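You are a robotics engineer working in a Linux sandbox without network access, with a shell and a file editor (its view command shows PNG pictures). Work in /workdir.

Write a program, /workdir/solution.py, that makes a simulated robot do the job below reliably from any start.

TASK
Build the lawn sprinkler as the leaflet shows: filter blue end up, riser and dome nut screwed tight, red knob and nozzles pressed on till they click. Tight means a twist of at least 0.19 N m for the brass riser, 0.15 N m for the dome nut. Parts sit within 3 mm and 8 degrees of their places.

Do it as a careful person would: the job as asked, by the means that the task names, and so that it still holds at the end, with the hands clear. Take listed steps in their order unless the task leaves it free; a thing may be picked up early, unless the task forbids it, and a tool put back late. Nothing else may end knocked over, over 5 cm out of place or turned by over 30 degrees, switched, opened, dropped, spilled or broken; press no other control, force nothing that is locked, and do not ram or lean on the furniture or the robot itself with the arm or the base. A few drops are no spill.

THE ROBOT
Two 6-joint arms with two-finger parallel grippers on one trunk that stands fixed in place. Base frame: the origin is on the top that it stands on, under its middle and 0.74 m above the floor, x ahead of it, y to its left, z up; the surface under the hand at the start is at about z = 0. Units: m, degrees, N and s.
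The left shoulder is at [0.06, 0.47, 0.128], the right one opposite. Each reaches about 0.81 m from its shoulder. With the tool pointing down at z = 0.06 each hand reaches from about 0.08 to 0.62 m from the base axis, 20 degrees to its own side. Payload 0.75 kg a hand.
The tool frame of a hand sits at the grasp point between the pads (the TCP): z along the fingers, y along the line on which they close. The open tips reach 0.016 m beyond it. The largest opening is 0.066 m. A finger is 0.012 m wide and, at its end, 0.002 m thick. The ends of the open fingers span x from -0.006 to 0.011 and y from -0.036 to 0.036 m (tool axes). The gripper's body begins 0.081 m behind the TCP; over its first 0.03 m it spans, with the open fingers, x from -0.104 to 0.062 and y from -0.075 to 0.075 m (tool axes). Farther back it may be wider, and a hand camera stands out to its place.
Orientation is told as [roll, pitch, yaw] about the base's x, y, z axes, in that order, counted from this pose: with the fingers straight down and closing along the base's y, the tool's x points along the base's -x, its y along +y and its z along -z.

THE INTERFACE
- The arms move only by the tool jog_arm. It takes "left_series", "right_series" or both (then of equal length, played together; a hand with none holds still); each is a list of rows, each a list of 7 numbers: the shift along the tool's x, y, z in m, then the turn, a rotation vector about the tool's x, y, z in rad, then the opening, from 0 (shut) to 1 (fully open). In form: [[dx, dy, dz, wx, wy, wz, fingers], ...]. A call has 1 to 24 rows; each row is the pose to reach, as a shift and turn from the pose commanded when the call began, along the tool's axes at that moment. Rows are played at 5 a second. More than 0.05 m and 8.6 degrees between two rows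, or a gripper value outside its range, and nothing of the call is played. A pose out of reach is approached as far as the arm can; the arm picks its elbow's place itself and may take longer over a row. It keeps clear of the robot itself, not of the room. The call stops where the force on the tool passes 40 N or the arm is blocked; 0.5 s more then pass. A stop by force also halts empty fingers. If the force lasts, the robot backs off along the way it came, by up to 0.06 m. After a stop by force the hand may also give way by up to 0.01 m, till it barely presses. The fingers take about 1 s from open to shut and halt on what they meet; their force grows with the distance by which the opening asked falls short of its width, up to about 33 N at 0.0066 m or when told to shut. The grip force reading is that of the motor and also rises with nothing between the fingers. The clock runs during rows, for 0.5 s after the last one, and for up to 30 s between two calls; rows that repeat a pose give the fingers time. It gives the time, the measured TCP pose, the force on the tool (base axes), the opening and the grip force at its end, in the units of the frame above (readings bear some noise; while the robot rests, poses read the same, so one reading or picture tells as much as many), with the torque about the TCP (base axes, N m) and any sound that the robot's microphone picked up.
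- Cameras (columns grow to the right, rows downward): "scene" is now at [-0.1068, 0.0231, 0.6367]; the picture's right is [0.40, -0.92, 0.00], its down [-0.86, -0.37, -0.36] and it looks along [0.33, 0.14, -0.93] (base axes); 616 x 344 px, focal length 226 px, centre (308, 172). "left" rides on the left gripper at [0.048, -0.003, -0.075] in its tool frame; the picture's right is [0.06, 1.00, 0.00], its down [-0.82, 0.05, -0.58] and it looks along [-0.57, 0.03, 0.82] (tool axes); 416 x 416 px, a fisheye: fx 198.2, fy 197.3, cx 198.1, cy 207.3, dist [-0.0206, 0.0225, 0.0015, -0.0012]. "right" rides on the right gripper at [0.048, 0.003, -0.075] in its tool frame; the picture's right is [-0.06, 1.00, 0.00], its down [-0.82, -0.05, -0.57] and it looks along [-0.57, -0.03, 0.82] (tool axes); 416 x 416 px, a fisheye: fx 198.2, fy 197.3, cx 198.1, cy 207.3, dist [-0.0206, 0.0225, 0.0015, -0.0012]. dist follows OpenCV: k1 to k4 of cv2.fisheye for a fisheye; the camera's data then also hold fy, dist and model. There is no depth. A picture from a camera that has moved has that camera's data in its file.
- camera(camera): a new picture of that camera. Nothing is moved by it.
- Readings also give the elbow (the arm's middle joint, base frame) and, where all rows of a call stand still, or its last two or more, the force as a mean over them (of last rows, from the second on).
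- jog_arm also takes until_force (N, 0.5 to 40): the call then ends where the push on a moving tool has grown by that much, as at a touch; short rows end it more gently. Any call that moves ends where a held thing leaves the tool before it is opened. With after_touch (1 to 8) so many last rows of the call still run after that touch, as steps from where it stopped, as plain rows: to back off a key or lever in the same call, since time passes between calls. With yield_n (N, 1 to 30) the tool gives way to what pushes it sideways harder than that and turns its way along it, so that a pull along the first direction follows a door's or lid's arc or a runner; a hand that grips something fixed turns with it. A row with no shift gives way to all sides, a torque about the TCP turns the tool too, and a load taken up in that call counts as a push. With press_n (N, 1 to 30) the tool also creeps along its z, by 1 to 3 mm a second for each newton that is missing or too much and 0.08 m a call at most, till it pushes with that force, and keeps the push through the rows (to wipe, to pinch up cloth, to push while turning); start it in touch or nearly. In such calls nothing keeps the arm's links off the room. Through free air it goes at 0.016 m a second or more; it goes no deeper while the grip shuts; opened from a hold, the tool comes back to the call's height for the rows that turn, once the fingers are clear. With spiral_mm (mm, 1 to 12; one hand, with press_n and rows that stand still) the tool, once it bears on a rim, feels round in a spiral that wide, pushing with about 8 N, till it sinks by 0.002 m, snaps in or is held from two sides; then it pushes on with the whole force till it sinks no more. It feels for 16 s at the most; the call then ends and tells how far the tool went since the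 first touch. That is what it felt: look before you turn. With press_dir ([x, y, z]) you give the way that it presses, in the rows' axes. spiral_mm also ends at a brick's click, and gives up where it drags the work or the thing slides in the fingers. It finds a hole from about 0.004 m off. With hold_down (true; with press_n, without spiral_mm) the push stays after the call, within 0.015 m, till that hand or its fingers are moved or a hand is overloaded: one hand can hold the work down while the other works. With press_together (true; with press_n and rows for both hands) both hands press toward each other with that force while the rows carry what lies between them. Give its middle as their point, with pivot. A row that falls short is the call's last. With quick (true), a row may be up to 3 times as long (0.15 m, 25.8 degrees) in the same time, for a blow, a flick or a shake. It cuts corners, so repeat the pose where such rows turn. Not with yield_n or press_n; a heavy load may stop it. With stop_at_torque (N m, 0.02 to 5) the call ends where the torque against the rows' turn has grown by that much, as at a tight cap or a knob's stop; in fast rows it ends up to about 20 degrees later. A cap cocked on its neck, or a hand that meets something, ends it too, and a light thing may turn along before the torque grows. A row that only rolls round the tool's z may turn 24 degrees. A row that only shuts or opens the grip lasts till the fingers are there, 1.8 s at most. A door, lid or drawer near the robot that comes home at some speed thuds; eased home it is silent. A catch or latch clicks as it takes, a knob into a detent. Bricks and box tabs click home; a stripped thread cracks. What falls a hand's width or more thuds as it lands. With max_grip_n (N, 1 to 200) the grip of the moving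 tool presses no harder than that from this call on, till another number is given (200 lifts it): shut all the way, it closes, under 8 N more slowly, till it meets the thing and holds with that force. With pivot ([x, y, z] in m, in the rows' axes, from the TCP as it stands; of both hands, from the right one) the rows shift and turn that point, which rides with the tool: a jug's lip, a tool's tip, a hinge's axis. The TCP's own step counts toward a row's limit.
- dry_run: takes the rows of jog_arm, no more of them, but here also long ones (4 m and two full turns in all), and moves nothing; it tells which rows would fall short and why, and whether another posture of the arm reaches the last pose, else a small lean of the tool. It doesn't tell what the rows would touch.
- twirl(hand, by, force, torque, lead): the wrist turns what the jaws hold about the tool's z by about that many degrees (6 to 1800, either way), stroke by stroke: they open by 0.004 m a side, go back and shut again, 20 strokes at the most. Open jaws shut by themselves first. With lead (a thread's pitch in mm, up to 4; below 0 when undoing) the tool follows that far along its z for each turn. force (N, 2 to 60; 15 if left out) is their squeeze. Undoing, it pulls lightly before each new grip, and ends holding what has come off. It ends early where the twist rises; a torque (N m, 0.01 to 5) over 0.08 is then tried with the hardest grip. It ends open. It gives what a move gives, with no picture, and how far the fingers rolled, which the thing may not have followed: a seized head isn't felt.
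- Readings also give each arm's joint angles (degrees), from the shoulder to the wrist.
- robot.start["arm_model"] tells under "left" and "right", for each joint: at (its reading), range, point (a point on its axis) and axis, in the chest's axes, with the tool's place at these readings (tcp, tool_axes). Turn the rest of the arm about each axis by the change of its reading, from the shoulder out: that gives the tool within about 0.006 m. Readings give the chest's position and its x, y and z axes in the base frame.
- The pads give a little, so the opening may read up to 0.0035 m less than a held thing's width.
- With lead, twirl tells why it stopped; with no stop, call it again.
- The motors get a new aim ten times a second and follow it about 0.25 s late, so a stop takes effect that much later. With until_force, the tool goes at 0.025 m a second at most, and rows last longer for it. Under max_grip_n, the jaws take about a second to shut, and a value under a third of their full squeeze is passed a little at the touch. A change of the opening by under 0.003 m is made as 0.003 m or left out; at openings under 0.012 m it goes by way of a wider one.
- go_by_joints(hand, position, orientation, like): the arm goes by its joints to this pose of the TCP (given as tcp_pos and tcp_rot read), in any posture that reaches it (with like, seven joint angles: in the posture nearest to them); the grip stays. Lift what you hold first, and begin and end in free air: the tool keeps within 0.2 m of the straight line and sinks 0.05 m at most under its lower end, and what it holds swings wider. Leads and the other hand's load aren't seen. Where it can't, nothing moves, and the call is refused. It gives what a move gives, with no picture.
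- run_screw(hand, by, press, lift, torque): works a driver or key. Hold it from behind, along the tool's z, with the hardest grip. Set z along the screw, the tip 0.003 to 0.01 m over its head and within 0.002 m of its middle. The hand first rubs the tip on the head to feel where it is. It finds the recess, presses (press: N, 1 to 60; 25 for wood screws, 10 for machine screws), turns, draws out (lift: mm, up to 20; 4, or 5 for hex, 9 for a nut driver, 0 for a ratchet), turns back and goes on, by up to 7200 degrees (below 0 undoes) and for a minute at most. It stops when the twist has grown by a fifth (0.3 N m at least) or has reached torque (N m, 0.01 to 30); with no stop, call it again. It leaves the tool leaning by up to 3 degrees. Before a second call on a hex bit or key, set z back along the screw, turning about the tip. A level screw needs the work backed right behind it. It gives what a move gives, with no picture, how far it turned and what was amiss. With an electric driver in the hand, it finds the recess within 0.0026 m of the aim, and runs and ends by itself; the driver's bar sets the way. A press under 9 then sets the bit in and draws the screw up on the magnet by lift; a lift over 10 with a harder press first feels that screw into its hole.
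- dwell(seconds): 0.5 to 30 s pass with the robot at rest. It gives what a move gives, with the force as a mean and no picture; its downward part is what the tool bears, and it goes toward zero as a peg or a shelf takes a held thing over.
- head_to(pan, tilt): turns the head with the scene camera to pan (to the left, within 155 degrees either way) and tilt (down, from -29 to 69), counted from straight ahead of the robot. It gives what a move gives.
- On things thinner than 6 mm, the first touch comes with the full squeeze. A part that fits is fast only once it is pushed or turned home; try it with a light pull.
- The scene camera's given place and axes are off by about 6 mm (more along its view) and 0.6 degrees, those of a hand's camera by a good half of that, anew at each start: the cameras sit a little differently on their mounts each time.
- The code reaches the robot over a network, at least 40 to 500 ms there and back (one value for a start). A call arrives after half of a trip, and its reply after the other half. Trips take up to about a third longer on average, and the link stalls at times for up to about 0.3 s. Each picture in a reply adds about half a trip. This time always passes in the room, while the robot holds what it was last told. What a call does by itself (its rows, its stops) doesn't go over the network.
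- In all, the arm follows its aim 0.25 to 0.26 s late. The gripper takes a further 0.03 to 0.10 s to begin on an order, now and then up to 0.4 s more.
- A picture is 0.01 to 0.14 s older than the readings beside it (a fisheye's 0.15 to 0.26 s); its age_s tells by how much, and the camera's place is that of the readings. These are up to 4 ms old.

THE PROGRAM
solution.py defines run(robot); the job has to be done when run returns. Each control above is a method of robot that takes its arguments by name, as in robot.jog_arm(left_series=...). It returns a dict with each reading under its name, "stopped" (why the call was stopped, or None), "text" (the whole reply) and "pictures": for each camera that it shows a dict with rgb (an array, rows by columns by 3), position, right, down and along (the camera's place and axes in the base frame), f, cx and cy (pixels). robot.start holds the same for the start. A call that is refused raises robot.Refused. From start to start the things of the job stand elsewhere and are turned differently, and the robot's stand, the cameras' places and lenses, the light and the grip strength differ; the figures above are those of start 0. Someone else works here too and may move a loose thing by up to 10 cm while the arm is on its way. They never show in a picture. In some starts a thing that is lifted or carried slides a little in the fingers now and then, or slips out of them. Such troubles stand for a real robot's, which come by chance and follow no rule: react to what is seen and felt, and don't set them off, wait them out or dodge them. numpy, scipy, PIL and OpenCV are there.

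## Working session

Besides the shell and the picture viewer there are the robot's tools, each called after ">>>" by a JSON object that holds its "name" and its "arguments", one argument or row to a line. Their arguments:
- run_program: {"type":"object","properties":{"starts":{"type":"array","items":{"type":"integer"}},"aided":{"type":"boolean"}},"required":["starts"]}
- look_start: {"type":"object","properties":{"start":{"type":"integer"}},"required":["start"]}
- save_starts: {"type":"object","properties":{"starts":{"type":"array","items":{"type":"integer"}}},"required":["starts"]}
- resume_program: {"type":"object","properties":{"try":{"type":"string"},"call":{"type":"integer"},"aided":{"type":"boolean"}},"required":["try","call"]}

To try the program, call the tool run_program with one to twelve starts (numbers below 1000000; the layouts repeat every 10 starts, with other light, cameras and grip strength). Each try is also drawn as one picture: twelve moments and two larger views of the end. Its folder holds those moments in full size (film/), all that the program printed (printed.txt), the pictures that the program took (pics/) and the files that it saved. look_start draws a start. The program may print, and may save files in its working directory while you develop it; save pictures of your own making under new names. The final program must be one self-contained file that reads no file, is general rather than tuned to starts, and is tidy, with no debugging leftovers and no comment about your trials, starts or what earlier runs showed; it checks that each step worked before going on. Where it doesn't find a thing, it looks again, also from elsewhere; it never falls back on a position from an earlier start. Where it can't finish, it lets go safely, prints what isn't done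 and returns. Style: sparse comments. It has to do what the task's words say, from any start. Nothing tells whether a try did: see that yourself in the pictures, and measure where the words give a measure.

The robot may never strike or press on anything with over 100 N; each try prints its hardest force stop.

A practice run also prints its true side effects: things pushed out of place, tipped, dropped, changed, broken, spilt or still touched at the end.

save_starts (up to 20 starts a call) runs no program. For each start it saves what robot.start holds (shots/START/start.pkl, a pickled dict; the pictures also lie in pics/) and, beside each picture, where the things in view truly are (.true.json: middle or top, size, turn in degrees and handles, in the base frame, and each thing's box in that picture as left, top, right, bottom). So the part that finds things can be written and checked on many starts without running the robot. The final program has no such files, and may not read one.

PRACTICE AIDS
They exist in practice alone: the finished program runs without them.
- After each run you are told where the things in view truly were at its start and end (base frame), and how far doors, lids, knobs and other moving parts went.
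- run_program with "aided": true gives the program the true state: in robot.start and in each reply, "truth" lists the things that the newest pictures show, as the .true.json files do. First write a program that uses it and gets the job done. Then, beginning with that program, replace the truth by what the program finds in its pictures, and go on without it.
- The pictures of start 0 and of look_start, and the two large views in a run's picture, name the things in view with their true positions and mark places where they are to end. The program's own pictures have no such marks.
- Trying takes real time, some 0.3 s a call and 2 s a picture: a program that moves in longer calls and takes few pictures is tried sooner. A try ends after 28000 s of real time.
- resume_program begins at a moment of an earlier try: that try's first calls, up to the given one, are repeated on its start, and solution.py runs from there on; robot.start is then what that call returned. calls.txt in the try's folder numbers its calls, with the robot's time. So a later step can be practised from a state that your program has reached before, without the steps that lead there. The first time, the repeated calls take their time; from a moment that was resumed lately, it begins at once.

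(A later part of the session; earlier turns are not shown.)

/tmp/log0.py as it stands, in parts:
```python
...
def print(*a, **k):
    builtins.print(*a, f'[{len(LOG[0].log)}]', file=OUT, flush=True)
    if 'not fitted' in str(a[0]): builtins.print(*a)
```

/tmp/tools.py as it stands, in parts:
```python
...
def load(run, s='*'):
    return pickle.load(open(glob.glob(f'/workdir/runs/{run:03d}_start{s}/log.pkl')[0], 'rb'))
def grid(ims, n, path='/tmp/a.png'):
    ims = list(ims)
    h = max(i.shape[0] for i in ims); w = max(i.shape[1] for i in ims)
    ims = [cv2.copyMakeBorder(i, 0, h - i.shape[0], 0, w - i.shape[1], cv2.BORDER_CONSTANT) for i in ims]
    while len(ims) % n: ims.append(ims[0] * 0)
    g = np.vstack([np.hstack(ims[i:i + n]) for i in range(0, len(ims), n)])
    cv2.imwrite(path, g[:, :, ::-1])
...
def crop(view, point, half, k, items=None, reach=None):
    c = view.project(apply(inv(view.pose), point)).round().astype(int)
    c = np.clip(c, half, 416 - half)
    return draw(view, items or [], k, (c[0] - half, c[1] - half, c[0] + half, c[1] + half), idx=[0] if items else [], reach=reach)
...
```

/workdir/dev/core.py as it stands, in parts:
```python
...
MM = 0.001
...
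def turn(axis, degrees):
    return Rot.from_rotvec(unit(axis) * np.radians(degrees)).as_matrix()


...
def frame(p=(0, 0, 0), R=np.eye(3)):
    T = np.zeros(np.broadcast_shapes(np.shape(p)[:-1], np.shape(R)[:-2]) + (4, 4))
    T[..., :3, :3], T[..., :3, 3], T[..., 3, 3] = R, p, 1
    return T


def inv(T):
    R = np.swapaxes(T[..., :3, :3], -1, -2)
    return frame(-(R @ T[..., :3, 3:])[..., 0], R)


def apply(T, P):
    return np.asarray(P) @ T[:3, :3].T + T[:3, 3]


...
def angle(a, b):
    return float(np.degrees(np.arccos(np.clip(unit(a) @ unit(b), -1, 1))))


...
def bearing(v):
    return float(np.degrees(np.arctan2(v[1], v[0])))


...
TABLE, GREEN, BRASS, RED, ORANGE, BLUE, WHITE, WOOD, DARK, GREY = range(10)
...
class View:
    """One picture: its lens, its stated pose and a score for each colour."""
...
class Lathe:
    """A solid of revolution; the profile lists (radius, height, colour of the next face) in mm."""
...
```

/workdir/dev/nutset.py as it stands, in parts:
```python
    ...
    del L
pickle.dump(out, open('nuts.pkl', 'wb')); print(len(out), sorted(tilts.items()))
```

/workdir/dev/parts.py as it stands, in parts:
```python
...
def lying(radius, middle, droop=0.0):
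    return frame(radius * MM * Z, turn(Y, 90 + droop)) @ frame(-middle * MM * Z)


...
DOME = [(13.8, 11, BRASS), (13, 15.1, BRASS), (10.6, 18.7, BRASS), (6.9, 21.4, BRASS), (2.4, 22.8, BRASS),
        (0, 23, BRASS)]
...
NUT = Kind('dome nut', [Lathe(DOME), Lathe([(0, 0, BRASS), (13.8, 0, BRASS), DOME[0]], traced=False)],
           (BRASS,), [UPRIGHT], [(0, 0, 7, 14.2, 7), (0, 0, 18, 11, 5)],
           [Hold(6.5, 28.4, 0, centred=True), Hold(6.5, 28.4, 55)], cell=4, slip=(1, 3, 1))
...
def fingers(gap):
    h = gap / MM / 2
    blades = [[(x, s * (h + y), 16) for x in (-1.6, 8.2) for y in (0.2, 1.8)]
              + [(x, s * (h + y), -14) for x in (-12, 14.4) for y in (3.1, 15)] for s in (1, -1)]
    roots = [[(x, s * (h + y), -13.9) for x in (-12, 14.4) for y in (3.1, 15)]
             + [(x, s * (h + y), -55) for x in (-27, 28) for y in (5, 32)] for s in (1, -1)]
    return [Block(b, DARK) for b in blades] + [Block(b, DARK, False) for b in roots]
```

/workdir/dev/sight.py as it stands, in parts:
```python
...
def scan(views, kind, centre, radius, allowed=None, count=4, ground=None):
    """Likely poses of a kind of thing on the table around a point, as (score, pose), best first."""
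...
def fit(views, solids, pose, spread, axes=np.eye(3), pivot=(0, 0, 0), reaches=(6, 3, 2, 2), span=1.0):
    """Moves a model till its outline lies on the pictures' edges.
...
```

```bash
cd /workdir/dev; export PYTHONPATH=$PYTHONPATH:.; cat > n1.py <<'E'
from tools import *
D = pickle.load(open('nuts.pkl','rb'))
print(D[0]['truth'])
T = [d for d in D if d['truth']['tilt'] > 45]
print(T[0]['truth'])
ims = []
for d in T[::4][:35]:
    v = View(d['pic']); v.pose = d['pose']
    im = crop(v, np.array(d['truth']['centre']), 28, 4).copy()
    cv2.putText(im, f"{d['truth']['tilt']} {d['tag']}", (3, 14), 0, 0.5, (255, 0, 0))
    ims.append(im)
grid(ims, 7)
E
python3 n1.py; sed -n 1,80p room.py
```

```text
{'name': 'dome nut', 'centre': [0.52, -0.396, 0.012], 'size': [0.028, 0.028, 0.023], 'yaw': -43.0, 'tilt': 0, 'foot_top_z': [0.0, 0.023]}
{'name': 'dome nut', 'centre': [0.27, -0.186, 0.014], 'size': [0.028, 0.028, 0.023], 'yaw': -131.0, 'tilt': 84, 'foot_top_z': [-0.005, 0.034]}


# ---------------------------------------------------------------- keeping clear

# Balls (x, y, z, radius) that fill a finger, the hand, the upper arm and the forearm.
FINGER = np.array([(-0.5, 1.5, 12.5, 3), (5.5, 1.5, 12.5, 3), (-2.5, 4, 4, 4), (7, 4, 4, 4), (-6, 8, -8, 6),
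                   (8, 8, -8, 6), (-10, 13, -25, 11), (11, 13, -25, 11), (-15, 17, -48, 17), (15, 17, -48, 17),
                   (-12, 14, -70, 16), (12, 14, -70, 16)]) * MM
HAND = np.array([(x, y, -95, 20) for x in (-14, 14) for y in (-58, -29, 0, 29, 58)]
                + [(48, 0, -81, 18), (-50, 0, -112, 25), (-82, 0, -108, 30), (0, 0, -128, 39), (0, 0, -165, 36),
                   (0, 0, -200, 39)]) * MM
UPPER = np.array([(0, 0, 80, 30), (0, 0, 130, 24), (0, 0, 170, 24), (0, 0, 210, 24), (5, 0, 250, 28),
                  (20, 0, 295, 38), (60, 0, 300, 38)]) * MM
FORE = np.array([(0, 0, z, r + 3) for z, r in ((45, 32), (90, 22), (130, 22), (170, 26), (210, 30), (255, 32))]) * MM
# Upright cylinders (x, y, radius, top): the mast's foot and the arms' bases.
BASES = np.array([(0, 0, 0.055, 0.05)] + [(x, y, r, top) for y in (-0.47, 0.47) for x, r, top in (
    (0.06, 0.113, 0.085), (0.06, 0.06, 0.17), (-0.06, 0.09, 0.055))])


class Thing:
    def __init__(self, kind, pose, base=None):
        self.kind, self.pose, self.base = kind, pose, base
        self.handled = self.fitted = False

    @property
    def middle(self):
        return apply(self.pose, self.kind.middle)

    @property
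    def upright(self):
        return bool(self.pose[2, 2] > 0.9)

    def part_of(self, other):
        return self is other or (self.base is not None and self.base.part_of(other))

    def posts(self):
        """Upright cylinders that cover it."""
        bulk, c = self.kind.bulk, abs(self.pose[2, 2])
        p, s = apply(self.pose, bulk[:, :3]), np.sqrt(max(0.0, 1 - c * c))
        radius, half = bulk[:, 3], bulk[:, 4]
        return np.column_stack([p[:, :2], np.hypot(radius, half * s), p[:, 2] + half * c + radius * s])


def body(arm, Q, gap, loaded=True):
    """Centres of the arm's balls for each posture, and their radii; the upper arm's come last."""
    jaw = FINGER + [0, gap / 2, 0, 0]
    hand = [jaw, jaw * [1, -1, 1, 1], HAND]
    if loaded and arm.load:
        bulk = arm.load.kind.bulk
        hand.append(np.column_stack([apply(arm.grasp, bulk[:, :3]), np.hypot(bulk[:, 3], bulk[:, 4])]))
    points, R = arm.chain.links(np.atleast_2d(Q))
    groups = [(np.vstack(hand) + [0, 0, TOOL, 0], 5), (FORE, 2), (UPPER, 1)]
    return (np.concatenate([points[j][:, None] + b[:, :3] @ np.swapaxes(R[j], 1, 2) for b, j in groups], 1),
            np.concatenate([b[:, 3] for b, _ in groups]))


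def corner(a, b):
    return np.hypot(np.maximum(a, 0), np.maximum(b, 0)) + np.minimum(np.maximum(a, b), 0)


def from_posts(P, posts):
    across = np.hypot(P[..., :1] - posts[:, 0], P[..., 1:2] - posts[:, 1]) - posts[:, 2]
    return corner(across, P[..., 2:] - posts[:, 3]).min(-1)


def from_balls(P, centres, radii):
    return (np.linalg.norm(P[..., None, :] - centres, axis=-1) - radii).min(-1)


class Room:
    def __init__(self, arms):
        self.arms, self.things, self.leaflet, self.posts = arms, [], None, BASES
        self.random = np.random.default_rng(0)

    def move(self, thing, pose):
        """Notes a new pose of a thing and of all that it carries."""
        for other in self.things:
            if other.base is thing:
                self.move(other, pose @ inv(thing.pose) @ other.pose)
        thing.pose = pose
```

View /tmp/a.png

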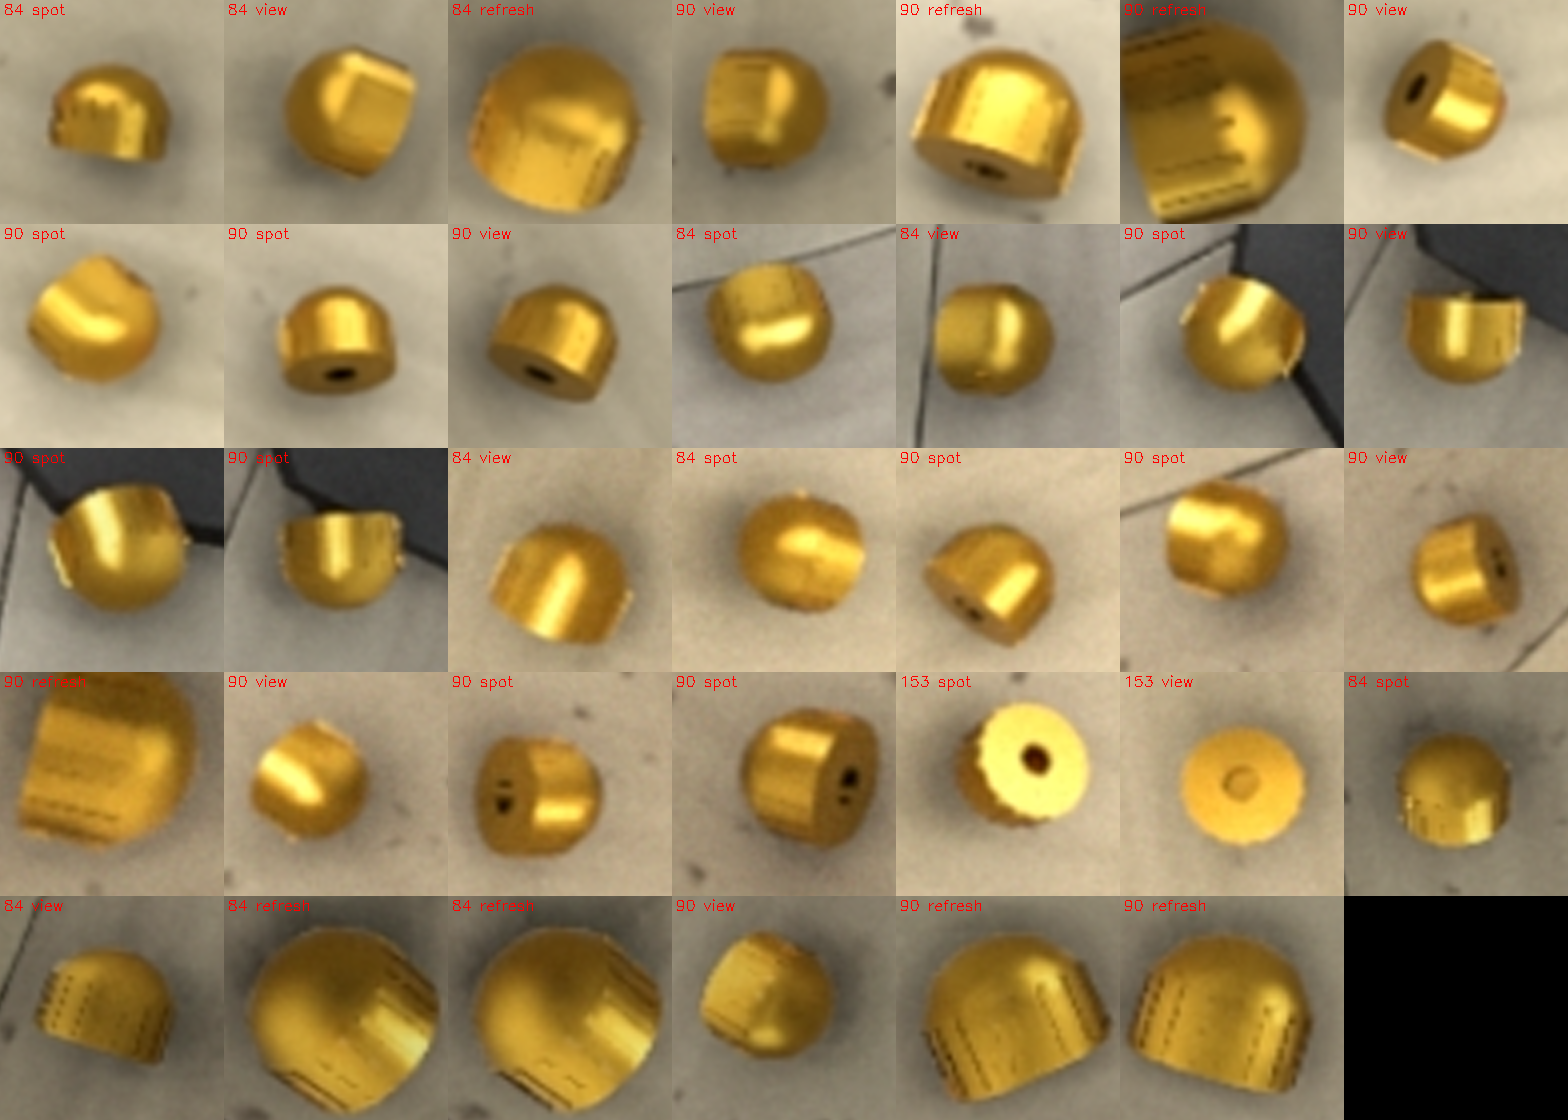

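```bash
cd /workdir/dev; export PYTHONPATH=$PYTHONPATH:.; cat > n1.py <<'E'
from tools import *
D = pickle.load(open('nuts.pkl','rb'))
T = [d for d in D if d['truth']['tilt'] < 45 and d['tag'] in ('spot','view','refresh')]
ims = []
for d in T[::max(1,len(T)//28)][:28]:
    v = View(d['pic']); v.pose = d['pose']
    im = crop(v, np.array(d['truth']['centre']), 28, 4).copy()
    cv2.putText(im, f"{d['truth']['tilt']} {d['tag']}", (3, 14), 0, 0.5, (255, 0, 0))
    ims.append(im)
grid(ims, 7)
E
python3 n1.py; sed -n 80,125p room.py
```

```text
        thing.pose = pose

    @contextmanager
    def as_if_built(self):
        """Counts the space that the finished sprinkler will fill as taken."""
        x, y = self.things[0].pose[:2, 3]
        self.posts = np.vstack([BASES, (x, y, 0.076, 0.155), (x, y, 0.016, 0.165)])
        try:
            yield
        finally:
            self.posts = BASES

    def ground(self, P):
        """Height of the table, or of the foot's cone, under points."""
        r = np.linalg.norm(P[..., :2] - self.things[0].pose[:2, 3], axis=-1)
        return np.interp(r, [0.021, 0.085, 0.0851], [0.024, 0.0062, 0])

    def slope(self, thing, pose):
        """The turn of the ground under a loose thing."""
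        out = (apply(pose, thing.kind.middle) - self.things[0].pose[:3, 3]) * [1, 1, 0]
        on_cone = thing.handled and not thing.base and np.linalg.norm(out) < 0.085
        return turn(np.cross(Z, out), 15.5 * on_cone)

    def distance(self, P, without=()):
        """From points to the nearest thing on the table, the leaflet or the robot's stand."""
        d = np.minimum.reduce([from_posts(P, self.posts), np.hypot(P[..., 0] + 0.28 * P[..., 2], P[..., 1]) - 0.03,
                               self.from_leaflet(P), np.maximum(0.76 - np.abs(P[..., 1]), P[..., 2] - 0.25)])
        for thing in self.things:
            if thing not in without and all(thing is not arm.load for arm in self.arms):
                posts = thing.posts()
                low, high = (posts[:, :2] - posts[:, 2:3]).min(0), (posts[:, :2] + posts[:, 2:3]).max(0)
                near = np.all((P > np.r_[low - 0.09, -1]) & (P < np.r_[high, posts[:, 3].max()] + 0.09), -1)
                d[near] = np.minimum(d[near], from_posts(P[near], posts))
        return d

    def from_leaflet(self, P):
        if self.leaflet is None:
            return np.ones(P.shape[:-1])
        p = apply(inv(self.leaflet), P)
        faces = [(p[..., ::2] - a) @ unit([b[1] - a[1], a[0] - b[0]]) for a, b in zip(EASEL, EASEL[1:])]
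        return corner(np.maximum.reduce(faces + [p[..., 2] - EASEL[1, 1]]), np.abs(p[..., 1]) - EASEL_HALF) - 0.0025

    def clearance(self, arm, Q, gap=None, handling=None):
        """The least room that is left around the arm in each posture.

        With `handling`, that thing is no obstacle, nor is the other arm, which will make way."""
```

View /tmp/a.png

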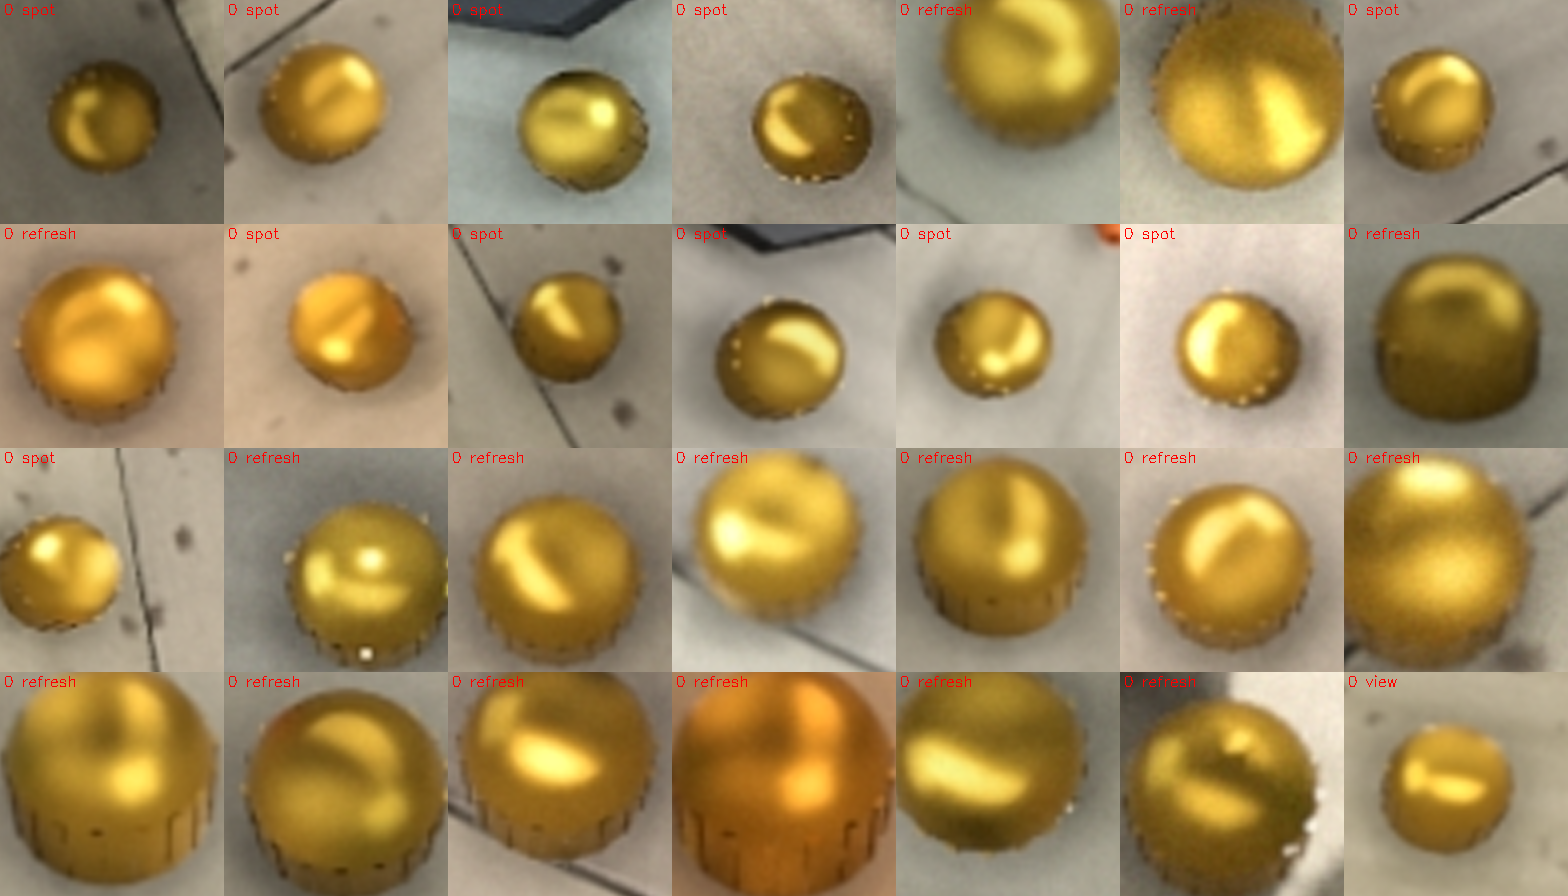

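```bash
cd /workdir/dev; export PYTHONPATH=$PYTHONPATH:.; cat > n2.py <<'E'
from tools import *
import sys, time
D = pickle.load(open('nuts.pkl','rb'))
def mk(d):
    v = View(d['pic']); v.pose = d['pose']
    v.clutter = [(fingers(d['gap']), inv(d['pose']) @ d['tool'])]
    return v
pairs = [(a, b) for a, b in zip(D, D[1:]) if a['dir'] == b['dir'] and a['truth'] == b['truth'] and a['tag'] in ('spot', 'view') and b['tag'] in ('spot', 'view') and np.linalg.norm(a['pose'][:3,3]-b['pose'][:3,3]) > 0.03]
if __name__ == '__main__':
    print(len(pairs), sum(a['truth']['tilt'] > 45 for a, b in pairs))
    FULL = [Lathe([(0, 0, DARK), (3.6, 0, BRASS), (14, 0, BRASS), (14, 11, BRASS)] + DOME[1:])]
    out = []
    for a, b in pairs:
        views = [mk(a), mk(b)]; c = np.array(a['truth']['centre'])
        t0 = time.time()
        g = scan(views, NUT, c, 0.04, count=1)
        if not g: print('none', a['dir'], a['i']); continue
        score, pose = g[0]
        res = []
        up_ = fit(views, NUT.solids, pose, (5, 5, 0.5, 0.01, 0.01, 15), np.eye(3), NUT.middle)
        res.append(('U', up_))
        res.append(('F', fit(views, FULL, pose, (5, 5, 0.5, 0.01, 0.01, 15), np.eye(3), NUT.middle)))
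        for droop in (-2, 50):
            for az in range(0, 360, 45):
                p = frame(pose[:3, 3], turn(Z, az)) @ lying(13.9, 9.2, droop)
                res.append((droop, fit(views, FULL, p, (5, 5, 0.5, 15, 15, 15), np.eye(3), 9.2 * MM * Z)))
        best = max(res[2:], key=lambda r: r[1].quality)
        tilt = angle(best[1].pose[:3, 2], Z)
        print(a['dir'], a['i'], a['truth']['tilt'], f"U {res[0][1].quality:.2f} F {res[1][1].quality:.2f} L {best[1].quality:.2f} tilt {tilt:.0f} az {bearing(best[1].pose[:3,2]):.0f} yaw {a['truth']['yaw']}", ((apply(best[1].pose, 11.5*MM*Z) - c) / MM).round(1), f'{time.time()-t0:.1f}')
        out.append((a['truth'], res))
E
python3 n2.py > /tmp/n2.txt; head -1 /tmp/n2.txt; awk '$3>45' /tmp/n2.txt | cut -c1-110 | sed -n '1~2p'; awk '$3==0' /tmp/n2.txt | cut -c1-100 | sed -n '1~3p'
```

```text
155 87
052_start101 334 84 U 0.68 F 0.46 L 0.79 tilt 83 az -37 yaw -131.0 [-0.3 -0.8  0.2] 0.4
052_start101 346 84 U 0.81 F 0.62 L 0.87 tilt 87 az -38 yaw -131.0 [-0.5 -0.4  0.5] 0.4
052_start101 352 84 U 0.84 F 0.60 L 0.83 tilt 86 az -39 yaw -131.0 [-0.7 -0.2  0.6] 0.4
052_start101 359 84 U 0.84 F 0.67 L 0.79 tilt 91 az -42 yaw -131.0 [-1.  -0.9  0.3] 0.4
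052_start101 458 90 U 0.64 F 0.47 L 0.92 tilt 92 az -50 yaw 42.0 [-0.8  0.9  0.2] 0.4
052_start101 464 90 U 0.60 F 0.45 L 0.89 tilt 86 az -45 yaw 42.0 [-0.5  0.9  0.6] 0.4
052_start101 513 90 U 0.68 F 0.53 L 0.95 tilt 92 az 17 yaw -74.0 [-1.3 -0.1 -0.6] 0.4
052_start101 525 90 U 0.84 F 0.58 L 0.85 tilt 91 az 17 yaw -74.0 [-0.7 -0.2  0.6] 0.4
052_start101 531 90 U 0.70 F 0.56 L 0.94 tilt 93 az 14 yaw -74.0 [-1.1 -0.3 -0.2] 0.4
052_start101 538 90 U 0.64 F 0.51 L 0.93 tilt 92 az 14 yaw -74.0 [-0.9 -0.5 -0.4] 0.4
052_start101 582 90 U 0.75 F 0.64 L 0.88 tilt 90 az -17 yaw -107.0 [-0.9 -0.3  1.3] 0.4
052_start101 591 90 U 0.77 F 0.57 L 0.88 tilt 89 az -18 yaw -107.0 [-0.8 -0.5  0.7] 0.4
052_start101 597 90 U 0.68 F 0.50 L 0.87 tilt 92 az -17 yaw -107.0 [-0.7 -0.8  1. ] 0.4
052_start107 250 84 U 0.78 F 0.64 L 0.98 tilt 85 az -11 yaw -116.0 [-0.8 -1.5 -0.3] 0.4
052_start107 262 84 U 0.74 F 0.66 L 0.99 tilt 87 az -14 yaw -116.0 [-1.  -1.4 -0.5] 0.3
052_start107 268 84 U 0.83 F 0.68 L 0.98 tilt 85 az -11 yaw -116.0 [-0.7 -1.4 -0.7] 0.4
052_start107 307 90 U 0.63 F 0.67 L 0.83 tilt 96 az 102 yaw 26.0 [-3.  -0.1 -0.9] 0.4
052_start107 316 90 U 0.56 F 0.44 L 0.81 tilt 96 az 109 yaw 26.0 [-3.1  0.3 -0.2] 0.4
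052_start107 322 90 U 0.69 F 0.50 L 0.79 tilt 94 az 108 yaw 26.0 [-3.2  0.1 -0.7] 0.4
052_start107 332 90 U 0.63 F 0.57 L 0.82 tilt 91 az 113 yaw 26.0 [-4.  -0.1 -0.9] 0.4
052_start107 345 90 U 0.65 F 0.59 L 0.85 tilt 93 az 109 yaw 26.0 [-3.3 -0.2 -1. ] 0.4
052_start107 358 90 U 0.73 F 0.68 L 0.83 tilt 90 az 121 yaw 26.0 [-4.  -0.3 -0.3] 0.3
052_start110 250 84 U 0.72 F 0.66 L 0.94 tilt 88 az 79 yaw 155.0 [ 2.2 -2.6 -1.8] 0.3
052_start110 262 84 U 0.77 F 0.61 L 0.91 tilt 89 az 78 yaw 155.0 [ 2.8 -3.  -1.4] 0.4
052_start110 268 84 U 0.76 F 0.59 L 0.94 tilt 87 az 79 yaw 155.0 [ 2.8 -3.1 -1.4] 0.3
052_start110 275 84 U 0.76 F 0.64 L 0.88 tilt 86 az 78 yaw 155.0 [ 2.4 -2.9 -1.5] 0.4
052_start110 345 90 U 0.79 F 0.68 L 0.89 tilt 91 az -122 yaw -178.0 [ 3.9 -1.9 -1.6] 0.4
052_start110 357 90 U 0.75 F 0.57 L 0.79 tilt 80 az -118 yaw -178.0 [ 3.8 -1.8 -1. ] 0.3
052_start110 363 90 U 0.78 F 0.67 L 0.85 tilt 85 az -121 yaw -178.0 [ 3.8 -2.1 -1.4] 0.4
052_start110 370 90 U 0.76 F 0.64 L 0.92 tilt 91 az -121 yaw -178.0 [ 3.7 -2.1 -1.8] 0.4
052_start110 412 90 U 0.77 F 0.59 L 0.87 tilt 91 az 103 yaw -166.0 [ 4.1 -1.4 -1.2] 0.4
052_start110 421 90 U 0.81 F 0.65 L 0.84 tilt 91 az 102 yaw -166.0 [ 4.  -1.3 -1.2] 0.4
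052_start110 431 90 U 0.83 F 0.66 L 0.87 tilt 90 az 103 yaw -166.0 [ 3.9 -1.2 -1.4] 0.4
052_start110 494 153 U 0.46 F 0.59 L 0.66 tilt 79 az 128 yaw 164.0 [ 2.8 -0.7  0.8] 0.4
052_start110 522 153 U 0.76 F 0.62 L 0.73 tilt 146 az -161 yaw 164.0 [ 2.2 -2.3 -0.7] 0.3
052_start110 528 153 U 0.86 F 0.71 L 0.81 tilt 72 az -70 yaw 164.0 [ 4.7 -4.4  1.9] 0.4
052_start110 536 153 U 0.69 F 0.60 L 0.83 tilt 86 az -134 yaw 164.0 [ 2.2 -4.1  2. ] 0.4
052_start114 272 84 U 0.65 F 0.56 L 0.92 tilt 85 az 44 yaw -51.0 [-0.1  0.7 -0.1] 0.4
052_start114 278 84 U 0.48 F 0.52 L 0.90 tilt 83 az 43 yaw -51.0 [0.3 0.8 0.2] 0.4
052_start114 285 84 U 0.61 F 0.54 L 0.90 tilt 85 az 45 yaw -51.0 [0.3 0.7 0.2] 0.4
052_start114 392 90 U 0.60 F 0.51 L 0.93 tilt 91 az -34 yaw -124.0 [-0.1  0.4  0.1] 0.4
052_start114 404 90 U 0.59 F 0.47 L 0.97 tilt 91 az -32 yaw -124.0 [-0.   0.4  0.3] 0.4
052_start114 410 90 U 0.76 F 0.57 L 0.90 tilt 92 az -33 yaw -124.0 [0.1 0.4 0.4] 0.4
052_start114 452 90 U 0.49 F 0.46 L 0.88 tilt 93 az -34 yaw -124.0 [0.1 0.8 0.6] 0.4
/038_start12 133 0 U 0.89 F 0.91 L 0.73 tilt 48 az -171 yaw -43.0 [-4.   5.  -0.5] 0.4
/038_start24 150 0 U 0.90 F 0.94 L 0.73 tilt 53 az -82 yaw 37.0 [ 0.6 -4.2 -0.6] 0.4
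/040_start19 135 0 U 0.98 F 0.97 L 0.62 tilt 52 az 178 yaw -120.0 [-1.2  5.2 -0.4] 0.3
/041_start30 146 0 U 0.85 F 0.90 L 0.53 tilt 46 az 11 yaw -105.0 [ 6.6 -2.1 -1.2] 0.4
/042_start25 136 0 U 0.82 F 0.87 L 0.70 tilt 56 az -141 yaw 161.0 [-1.8 -0.3 -0.1] 0.3
/042_start32 135 0 U 0.82 F 0.86 L 0.76 tilt 60 az -169 yaw -43.0 [-3.1  3.7 -0.9] 0.3
/042_start33 1381 0 U 0.80 F 0.83 L 0.61 tilt 74 az -103 yaw 162.0 [-2.6 -2.2 -2. ] 0.3
/042_start34 162 0 U 0.89 F 0.86 L 0.69 tilt 76 az -25 yaw 37.0 [ 3.  -0.7 -3.8] 0.4
/042_start46 140 0 U 0.99 F 0.96 L 0.61 tilt 49 az -71 yaw -55.0 [ 6.8 -3.3 -1.2] 0.4
/043_start42 137 0 U 0.91 F 0.87 L 0.72 tilt 59 az -107 yaw -43.0 [-1.3  0.3 -1.4] 0.4
/043_start45 132 0 U 0.98 F 0.97 L 0.71 tilt 84 az 179 yaw 161.0 [-2.3  0.4 -0.6] 0.4
/043_start49 138 0 U 0.86 F 0.89 L 0.56 tilt 41 az 162 yaw -120.0 [ 1.   7.8 -0.2] 0.4
/043_start56 138 0 U 0.87 F 0.86 L 0.50 tilt 127 az 90 yaw -55.0 [ 7.8  4.6 -2. ] 0.4
/044_start59 161 0 U 0.81 F 0.86 L 0.54 tilt 75 az 170 yaw -120.0 [ 1.9 10.5  0.6] 0.3
/044_start62 136 0 U 0.93 F 0.87 L 0.76 tilt 52 az -102 yaw -43.0 [-0.5  0.1 -0.6] 0.4
/045_start59 135 0 U 0.90 F 0.89 L 0.58 tilt 49 az -154 yaw -120.0 [ 1.   3.2 -2.3] 0.4
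/045_start67 133 0 U 0.92 F 0.94 L 0.61 tilt 84 az 54 yaw 35.0 [-3.3  0.4 -3. ] 0.4
/045_start70 148 0 U 0.84 F 0.90 L 0.65 tilt 80 az 180 yaw -105.0 [-0.8 -3.4 -3.8] 0.4
051_start101 152 0 U 0.95 F 0.95 L 0.59 tilt 77 az -126 yaw -31.0 [-2.7 -3.4 -3.1] 0.4
052_start101 404 0 U 0.89 F 0.88 L 0.71 tilt 96 az 52 yaw 5.0 [ 3.1  4.9 -0.2] 0.4
052_start101 416 0 U 0.93 F 0.90 L 0.76 tilt 76 az -31 yaw 5.0 [ 2.5 -1.8 -2.9] 0.4
052_start114 142 0 U 0.85 F 0.83 L 0.59 tilt 58 az -35 yaw 37.0 [ 4.8 -1.6 -0.2] 0.4
052_start114 358 0 U 0.90 F 0.89 L 0.65 tilt 75 az -41 yaw 18.0 [ 4.7 -2.5 -2.2] 0.4
```

```bash
cd /workdir/dev; cat job.py main.py
```

```text
# ---------------------------------------------------------------- the job

# Heights are in mm in the frame of a part's base: of its `seat`, of the `mouth` that it has to find and of where it has
# surely `entered`. What lies within `span` of the mouth shows where that is.
# A screwed part draws itself down by `travel`, and is turned till the twist reads `torque`.
Step = namedtuple('Step', 'kind base seat mouth entered span finish travel torque', defaults=(0, 0))
STEPS = [Step(KNOB, FOOT, STEM + 36 * Z, 44, 40, 12, 'press'),
         Step(FILTER, FOOT, 22 * Z, 45.5, 38, 14, 'lay'),
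         Step(RISER, FOOT, 34 * Z, 45.5, 42.5, 18, 'screw', 5.3, 0.36),
         Step(BUSH, RISER, 60 * Z, 113, 98, 25, 'lay'),
         Step(ROTOR, RISER, 68 * Z, 113, 98, 25, 'lay'),
         Step(BUSH, ROTOR, 28 * Z, 45, 35, 30, 'lay'),
         Step(NUT, RISER, 105.5 * Z, 113, 117, 12, 'screw', 7, 0.29)] + [
    Step(NOZZLE, ROTOR, barb + 23.8 * Z, 31.6, None, 16, 'slip_on') for barb in BARBS]
FOOT_RIM = np.array([85 * heading(a) for a in range(0, 360, 15)] + box((100, 127), (-12, 12), (0,))) * MM
LEAD = 1.35 * MM
TRIALS = np.array([(0, 0, 0), (0, 0, 0), (0, 1, 0), (0, -1, 0), (1.2, 0, 0), (-1.2, 0, 0)]) * MM


class Job:
    def __init__(self, link, room, scout):
        self.link, self.room, self.scout = link, room, scout
        self.hands, self.foot = Handler(link, room, scout), room.things[0]
        self.dragged = np.zeros(3)

    def base(self, step):
        return next(t for t in self.room.things if t.kind is step.base)

    def built(self):
        return [t for t in self.room.things if t is self.foot or t.fitted]

    def seat(self, step):
        return frame(apply(self.base(step).pose, step.seat * MM))

    def approach(self, step, T):
        """Tool poses: at the seat, over it, and a little aside, where the camera sees past the held part."""
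        over = shifted(T, (step.mouth - step.seat[2] + (20 if step.kind is RISER else 10)) * MM * Z)
        return T, over, shifted(over, 0.002 * Z - unit(T[..., :3, 0] * [1, 1, 0]) * (step.kind.final.width / 2 + 0.011))

    def better_place(self):
        """A place near its first one where the foot should stand for the screwed parts to be within reach."""
        home = self.foot.pose[:3, 3] - self.dragged
        ways = np.array([self.dragged]
                        + [r * heading(a) for r in (0.015, 0.03, 0.04, 0.07, 0.1) for a in range(0, 360, 20)])
        places, far = home + ways, np.linalg.norm(ways, axis=1)
        rim = places[:, None] + apply(frame(R=self.foot.pose[:3, :3]), FOOT_RIM)
        cost = 10 * far + 10 * (far > 0.047)
        cost[1:] += np.where(self.room.distance(rim[1:], self.built()).min(1) > 0.008, 0.4, np.inf)
        near = places[:, None, None] + 0.005 * heading(np.arange(0, 360, 90)).T[:, None]
        for step, height in ((STEPS[2], 34), (STEPS[6], 138)):
            hold = step.kind.final
            poses = self.approach(step, frame(near + height * MM * Z) @ hold.tool(0.0, HEADINGS))
            prices = np.min([self.hands.price(arm, self.foot, hold, poses).min(2) for arm in self.room.arms], 0)
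            cost += np.minimum(prices, 6).mean(1) + 20 * (np.isinf(prices).sum(1) > 2)
        return places[cost.argmin()] if cost.argmin() else None

    def assembly(self, view):
        """The picture, and the solids of the foot and of what it carries, in the foot's frame."""
        things, solids = self.built(), []
        for thing in things:
            for solid in map(copy, thing.kind.solids):
                solid.T = inv(self.foot.pose) @ thing.pose @ solid.T
                solids.append(solid)
        return self.scout.singling_out(things, view), solids

    def sight_rotor(self, view):
        """Notes how far the rotor has spun."""
        rotor = self.base(STEPS[-1])
        things = [rotor] + [t for t in self.room.things if t.base is rotor and t.kind is NOZZLE and t.fitted]
        view = self.scout.singling_out(things, view)

        def merit(T):
            return sum(showing(view, t.kind.solids[t is rotor:], T @ t.pose, t.kind.colours[0]) for t in things)

        spins = [rotor.pose @ frame(R=turn(Z, a)) @ inv(rotor.pose) for a in sorted(range(-180, 180, 4), key=abs)]
        merits = np.array([merit(T) for T in spins])
        pose = spins[np.argmax(merits > merits.max() - 0.1)] @ rotor.pose
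        found = fit([view], ROTOR.solids, pose, (1, 1, 0.7, 0.3, 0.3, 5))
        self.link.robot.note(tag='foot', kind='rotor', quality=found.quality, count=found.count, pose=found.pose, was=rotor.pose)
        self.room.move(rotor, frame(rotor.pose[:3, 3], turn(Z, bearing(found.pose[:3, 0]))))

    def sight_seat(self, step, view):
        """Brings the sprinkler's pose up to date, and returns that of a seat as a close picture shows it."""
        found = fit([self.scout.singling_out([self.foot], view)], FOOT.solids, self.foot.pose,
                    (6, 6, 0.7, 0.3, 0.3, 10), reaches=(12, 8, 5, 3, 2))
        self.link.robot.note(tag='foot', quality=found.quality, count=found.count, pose=found.pose, was=self.foot.pose)
        if found.quality < 0.5:
            raise Trouble('the foot is not where it was')
        self.room.move(self.foot, place_of([*found.pose[:2, 3], bearing(found.pose[:3, 0])]))
        if self.base(STEPS[-1]).fitted:
            self.sight_rotor(view)
        view, solids = self.assembly(view)
        mouth = apply(inv(self.foot.pose) @ self.base(step).pose, np.r_[step.seat[:2], step.mouth] * MM)
        pose = fit([view], solids, self.foot.pose, (2, 2, 0.7, 0.5, 0.5, 2), reaches=(3, 2, 2)).pose
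        found = fit([view], solids, pose, (1.5, 1.5, 0.5, 0.1, 0.1, 0.1), pivot=mouth, reaches=(4, 3, 2, 2),
                    span=step.span * MM)
        self.link.robot.note(tag='mark', quality=found.quality, count=found.count, pose=found.pose @ frame(mouth), was=self.foot.pose @ frame(mouth), kind=step.kind.name, whole=pose @ frame(mouth))
        pose = found.pose if found.quality > 0.5 and found.count > 12 else pose
        return frame(apply(pose, mouth) - (step.mouth - step.seat[2]) * MM * Z)

    def fittings(self, step, thing):
        return self.hands.grips(thing, self.seat(step), step.kind.final, partial(self.approach, step), 4)

    def present(self, step, thing):
        """Holds a part beside its seat. Returns the arm and the tool's axes for fitting it."""
        fittings = self.fittings(step, thing)
        if not fittings:
            raise Trouble(f'no hand can fit the {step.kind.name}')
        grip = self.hands.fetch(thing, fittings)
        arm, axes = grip.arm, grip_axes(grip.azimuth, grip.pitch)
        self.room.go(arm, arm.chain.ik(self.approach(step, carrying(arm, self.seat(step), axes))[2]), 0.015)
        return arm, axes

    def lower(self, step, arm, axes, trial):
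        """Sights the seat, brings the part down on it, off by `trial` outward and sideways, and returns that place."""
        view = arm.look()
        self.hands.measure_load(arm, view)
        if angle(axes @ arm.grasp[:3, 2], Z) > ASKEW:
            raise Trouble(f'the {step.kind.name} sits askew in the fingers')
        seat, tip = self.sight_seat(step, view), arm.grasp[:3, 3]
        outward = self.base(step).pose[:3, :3] @ turn(Z, bearing(step.seat))
        seat = shifted(seat, outward @ (trial - 2.6 * MM * X * (step.kind is NOZZLE)))
        T = frame(seat[:3, 3] - axes @ tip, axes) if step.finish == 'screw' else carrying(arm, seat, axes)
        gate = shifted(self.approach(step, T)[1], -0.007 * Z)
        for _ in range(3):
            arm.glide(shifted(gate, 0.013 * Z), 0.008)
            arm.close_in(gate, tip, patience=0.008)
            if np.linalg.norm((arm.end - seat[:3, 3])[:2]) < 0.7 * MM:
                break
        debug('gate', ((arm.end - seat[:3, 3]) / MM).round(1)[:2])
        self.hands.check_grip(arm)
        left = arm.close_in(T, tip)
        debug('left', ((arm.end - seat[:3, 3]) / MM).round(1))
        if step.finish == 'screw' and left < 1.5 * MM:
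            raise Trouble(f'the {step.kind.name} met no thread')
        return seat[:3, 3]

    def lay(self, step, arm, seat):
        """Feels for the hole if the part is caught on the rim. Like each step's `finish`, tells whether it went on."""
        def height():
            return (arm.end - seat)[2] / MM + step.seat[2]

        if height() > min(step.entered, step.mouth - 3):
            arm.feel(8)
            debug('felt', ((arm.end - seat) / MM).round(1))
        arm.push(0)
        self.hands.check_grip(arm)
        return height() < step.entered

    def drive_home(self, arm, going):
        """Pushes harder and harder till the part clicks, as long as `going` holds for the force."""
        for force in (9, 13, 17, 21, 25, 30):
            if not self.link.clicks:
                arm.push(force)
                debug(force, round(arm.end[2] / MM, 1), self.link.clicks)
                if not going(force):
                    break
        arm.push(0)
        return self.link.clicks > 0

    def press(self, step, arm, seat):
        return self.lay(step, arm, seat) and self.drive_home(arm, lambda force: True)

    def slip_on(self, step, arm, seat):
        """Slides a nozzle outward over its barb till it catches, and presses it on.

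        The rotor rocks and spins freely, so a barb that is met squarely is knocked aside."""
        def outward():
            return (arm.end - self.foot.pose[:3, 3]) * [1, 1, 0]

        def gone():
            return np.array([np.linalg.norm(outward()), -arm.end[2]]) / MM - start

        def going(force):
            out, down = gone()
            return abs(out - trail[-1]) < 2.5 and (force - 7) / 5 < down < 12

        start = 0
        arm.push(5)
        start, trail = gone(), [0, 0]
        for _ in range(22):
            arm.nudge((unit(outward()) - np.clip(-0.6 * gone()[1], 0.1, 0.6) * Z) * MM)
            trail.append(gone()[0])
            debug(f'{gone()[0]:.1f},{gone()[1]:.1f}')
            if trail[-1] > 7.5:
                break
            if trail[-1] > 1.8 and trail[-1] - trail[-3] < 0.35:
                if self.drive_home(arm, going) or gone()[1] > 3:
                    break
                arm.push(5)
                trail += [0, 0]
        return self.link.clicks > 0

    def sweep(self, arm, spare=SPARE):
        """How far the hand is free to roll back and on."""
        rolls = np.arange(-330, 331, 5.0)
        Q = arm.q + rolls[:, None] * arm.chain.sense * np.eye(6)[5]
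        barred = rolls[(np.abs(Q[:, 5]) > 158) | (self.room.clearance(arm, Q, arm.gap + spare, arm.load) < 0.002)]
        return min(0, barred[barred < 0].max(initial=-330) + 5), max(0, barred[barred > 0].min(initial=330) - 5)

    def screw(self, step, arm, seat):
        """Turning off the axis also raises the twist, so a part counts as tight only when a second grip finds it so."""
        if not self.lay(step, arm, seat):
            return False
        hold, arm.load.base = step.kind.final, self.base(step)
        end, tight = np.r_[arm.end[:2], seat[2] + step.travel * MM], 0
        for stroke in range(24):
            force, start = 4 if stroke % 8 > 1 else 8, arm.read[5]
            arm.push(force)
            try:
                arm.roll(self.sweep(arm)[1], 8, stop_at_torque=0.12)
                tight = 0
            except Halt:
                tight += self.tighten(step, arm)
            if tight == 2:
                return True
            self.hands.check_grip(arm, 3 * MM)
            end[2] = max(seat[2], end[2] - LEAD * abs(arm.read[5] - start) / 360)
            debug('r', int(abs(arm.read[5] - start)), round((arm.end - seat)[2] / MM, 1))
            arm.push(0)
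            arm.grip(hold.width + 2 * SPARE - 0.004)
            arm.roll(-60 * (-self.sweep(arm, 0.003)[0] // 60), 16, 2)
            arm.centre(end + hold.height * Z, hold.pinch, (1, 1, 1))
            arm.grip(0)
            arm.grasp = inv(hold.tool(0.0, hold.azimuths[0]))
            self.hands.check_grip(arm, 3 * MM)
        raise Trouble(f'the {step.kind.name} does not get tight')

    def tighten(self, step, arm):
        """Turns on by a few degrees at a time, holding the foot down. Tells whether the part is tight.

        It is also once the fingers keep slipping at a twist well over the one asked for."""
        arm.push(15)
        twists = [0.0] * 8
        while len(twists) < 33 and self.sweep(arm)[1] >= 5:
            arm.roll(np.clip(12 * (step.torque - arm.torque), 1, 4), 4, 3)
            debug(f'{arm.read[5]:.0f}:{arm.torque:.2f}')
            twists.append(arm.torque)
            if arm.torque > step.torque or min(twists[-8:]) > 0.75 * step.torque:
                arm.push(0)
                return True
        return False

    def inspect(self, step, thing):
        """Looks from the side how far over its seat a part sits; infinite if it is not there."""
        view = self.scout.peer(apply(self.seat(step), step.kind.middle), steepness=0.6)
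        seat = frame(self.sight_seat(step, view)[:3, 3], turn(Z, bearing(thing.pose[:3, 0])))
        view, best, rise = self.scout.singling_out([thing], view), 0.25, np.inf
        for height in np.arange(0, step.mouth - step.seat[2] + 4, 4) * MM:
            found = fit([view], step.kind.solids, shifted(seat, height * Z), (0.7, 0.7, 3, 1, 1, 10),
                        reaches=(4, 3, 2, 2))
            merit = found.quality * showing(view, step.kind.solids, found.pose, step.kind.colours[0])
            self.link.robot.note(tag='mark', quality=found.quality, count=found.count, pose=found.pose, was=seat, kind='confirm ' + step.kind.name, shown=merit)
            if merit > best:
                best, rise = merit + 0.1, (found.pose - seat)[2, 3]
                thing.pose = frame(self.seat(step)[:3, 3] + rise * Z, turn(Z, bearing(found.pose[:3, 0])))
        thing.base = self.base(step) if rise < np.inf else None
        debug('rise', round(rise / MM, 1), round(best - 0.1, 2))
        return rise

    def put_on(self, step, thing):
        """Works a part home, and returns the arm that still holds it."""
        finish = getattr(self, step.finish)
        if thing.part_of(self.foot):
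            grip = self.hands.easiest(thing, step.kind.final)
            self.hands.take(thing, grip)
            self.link.clicks = 0
            if finish(step, grip.arm, np.r_[thing.pose[:2, 3], self.seat(step)[2, 3]]):
                return grip.arm
            thing.base = None
        else:
            arm, axes = self.present(step, thing)
            for trial in TRIALS:
                self.link.clicks = 0
                if finish(step, arm, self.lower(step, arm, axes, trial)):
                    thing.base = self.base(step)
                    return arm
                for T in self.approach(step, carrying(arm, self.seat(step), axes))[1:]:
                    arm.glide(T, 0.008)
        raise Trouble(f'the {step.kind.name} does not go on')

    def fit_part(self, step, thing):
        if step.kind is NOZZLE and not thing.base:
            self.spin_rotor(step, thing)
        arm = self.put_on(step, thing)
        self.hands.withdraw(arm)
        show(arm, step.kind.name.split()[-1], 'foot')
        if step.finish in ('lay', 'screw') and self.inspect(step, thing) > 3.5 * MM:
            raise Trouble(f'the {step.kind.name} is not home')
        thing.pose, thing.fitted = frame(self.seat(step)[:3, 3], turn(Z, bearing(thing.pose[:3, 0]))), True

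    def recover(self, thing, step):
        """Frees the hands and finds out afresh where the sprinkler and a part are."""
        for arm in self.room.arms:
            self.hands.withdraw(arm)
        self.scout.locate(self.foot)
        for arm in self.room.arms:
            if arm.load:
                self.hands.put_away(arm)
        for other in self.room.things[1:]:
            if other in self.hands.tried and other is not thing and not other.fitted:
                self.scout.locate(other)
        near = step and np.linalg.norm(thing.middle[:2] - self.seat(step)[:2, 3]) < 0.025
        if thing is not self.foot and not (near and self.inspect(step, thing) < np.inf):
            self.scout.locate(thing)

    def persist(self, action, thing, step=None, attempts=4):
        """Tries an action till it works, and tells whether it did."""
        for attempt in range(attempts):
            self.hands.doubt = 0.4 * max(0, attempt - 1)
            try:
                if attempt:
                    self.recover(thing, step)
                self.hands.tried.clear()
                action()
                return True
            except (Trouble, ValueError) as trouble:
                print(trouble)
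        return False

    def place_foot(self):
        for _ in range(3):
            place = self.better_place()
            if place is None:
                return
            debug('drag', (place - self.foot.pose[:3, 3])[:2] / MM, self.dragged[:2] / MM)
            grip = self.hands.easiest(self.foot, FOOT.final)
            self.hands.take(self.foot, grip)
            start = self.foot.pose[:3, 3]
            try:
                grip.arm.glide(shifted(grip.arm.pose, place - start), 0.005)
                grip.arm.centre(place, grip.arm.grasp[:3, 3])
                grip.arm.push(0)
            finally:
                self.hands.withdraw(grip.arm)
                self.scout.locate(self.foot)
                self.dragged = self.dragged + self.foot.pose[:3, 3] - start

    def bring_out(self, thing):
        """Moves a part that would be hemmed in or out of reach by the time that its turn comes."""
        self.hands.draw_near(thing)
        with self.room.as_if_built():
            hemmed = self.hands.effort(thing)
        if hemmed < self.hands.effort(thing) + 1.5:
            return
        grip = self.hands.easiest(thing)
        self.hands.pick(thing, grip)
        with self.room.as_if_built():
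            self.hands.put_away(grip.arm)

    def spin_rotor(self, step, nozzle):
        """Turns the rotor by its hub as long as a barb is hard to get at."""
        rotor, spins = self.base(step), np.arange(-180, 180, 30)
        for _ in range(4):
            pose, costs = rotor.pose, 4.0 * (spins != 0) + np.abs(spins) / 90
            for k, spin in enumerate(spins):
                self.room.move(rotor, pose @ frame(R=turn(Z, -spin)))
                costs[k] += min([grip.cost for grip in self.fittings(step, nozzle).values()] + [99])
            self.room.move(rotor, pose)
            debug('spin', np.round(costs).astype(int))
            if not spins[costs.argmin()]:
                return
            grip = self.hands.easiest(rotor, HUB)
            self.hands.take(rotor, grip)
            spin = np.clip(spins[costs.argmin()], *self.sweep(grip.arm))
            grip.arm.roll(spin, 5, 3)
            self.room.move(rotor, rotor.pose @ frame(R=turn(Z, -spin)))
            self.hands.withdraw(grip.arm)
            self.sight_seat(step, grip.arm.look())

    def prepare(self):
        self.persist(self.place_foot, self.foot)
        for thing in self.room.things:
            if thing.kind in (NUT, NOZZLE):
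                self.persist(partial(self.bring_out, thing), thing)

    def do(self, step):
        if step.base is FOOT:
            self.persist(self.place_foot, self.foot)
        loose = [t for t in self.room.things if t.kind.proper is step.kind and not t.fitted]
        thing = min(loose, key=self.hands.effort)
        self.persist(partial(self.fit_part, step, thing), thing, step, 8)
        print(f'the {step.kind.name} is in place' if thing.fitted else f'the {step.kind.name} could not be fitted')
        return thing.fitted

    def leave(self):
        """Sets down what is still held and takes the hands away."""
        for arm in self.room.arms:
            with suppress(Trouble):
                self.hands.withdraw(arm)
                if arm.load:
                    self.hands.put_away(arm)
            with suppress(Trouble):
                self.room.park(arm)


def surveyed(scout):
    for _ in range(3):
        try:
            scout.survey()
            return True
        except (Trouble, ValueError) as trouble:
            print(trouble)
    return False


def main(robot):
    link = Link(robot)
    room = Room([Arm(link, hand) for hand in ('left', 'right')])
    scout, left = Scout(link, room), list(STEPS)
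    if surveyed(scout):
        snapshot(robot, room, 'surveyed')
        job = Job(link, room, scout)
        try:
            job.prepare()
            while left and job.do(left[0]):
                snapshot(robot, room, f'step{len(STEPS) - len(left)}')
                left.pop(0)
        finally:
            job.leave()
    print('not fitted: ' + ', '.join(step.kind.name for step in left) if left else 'the sprinkler is built')
```

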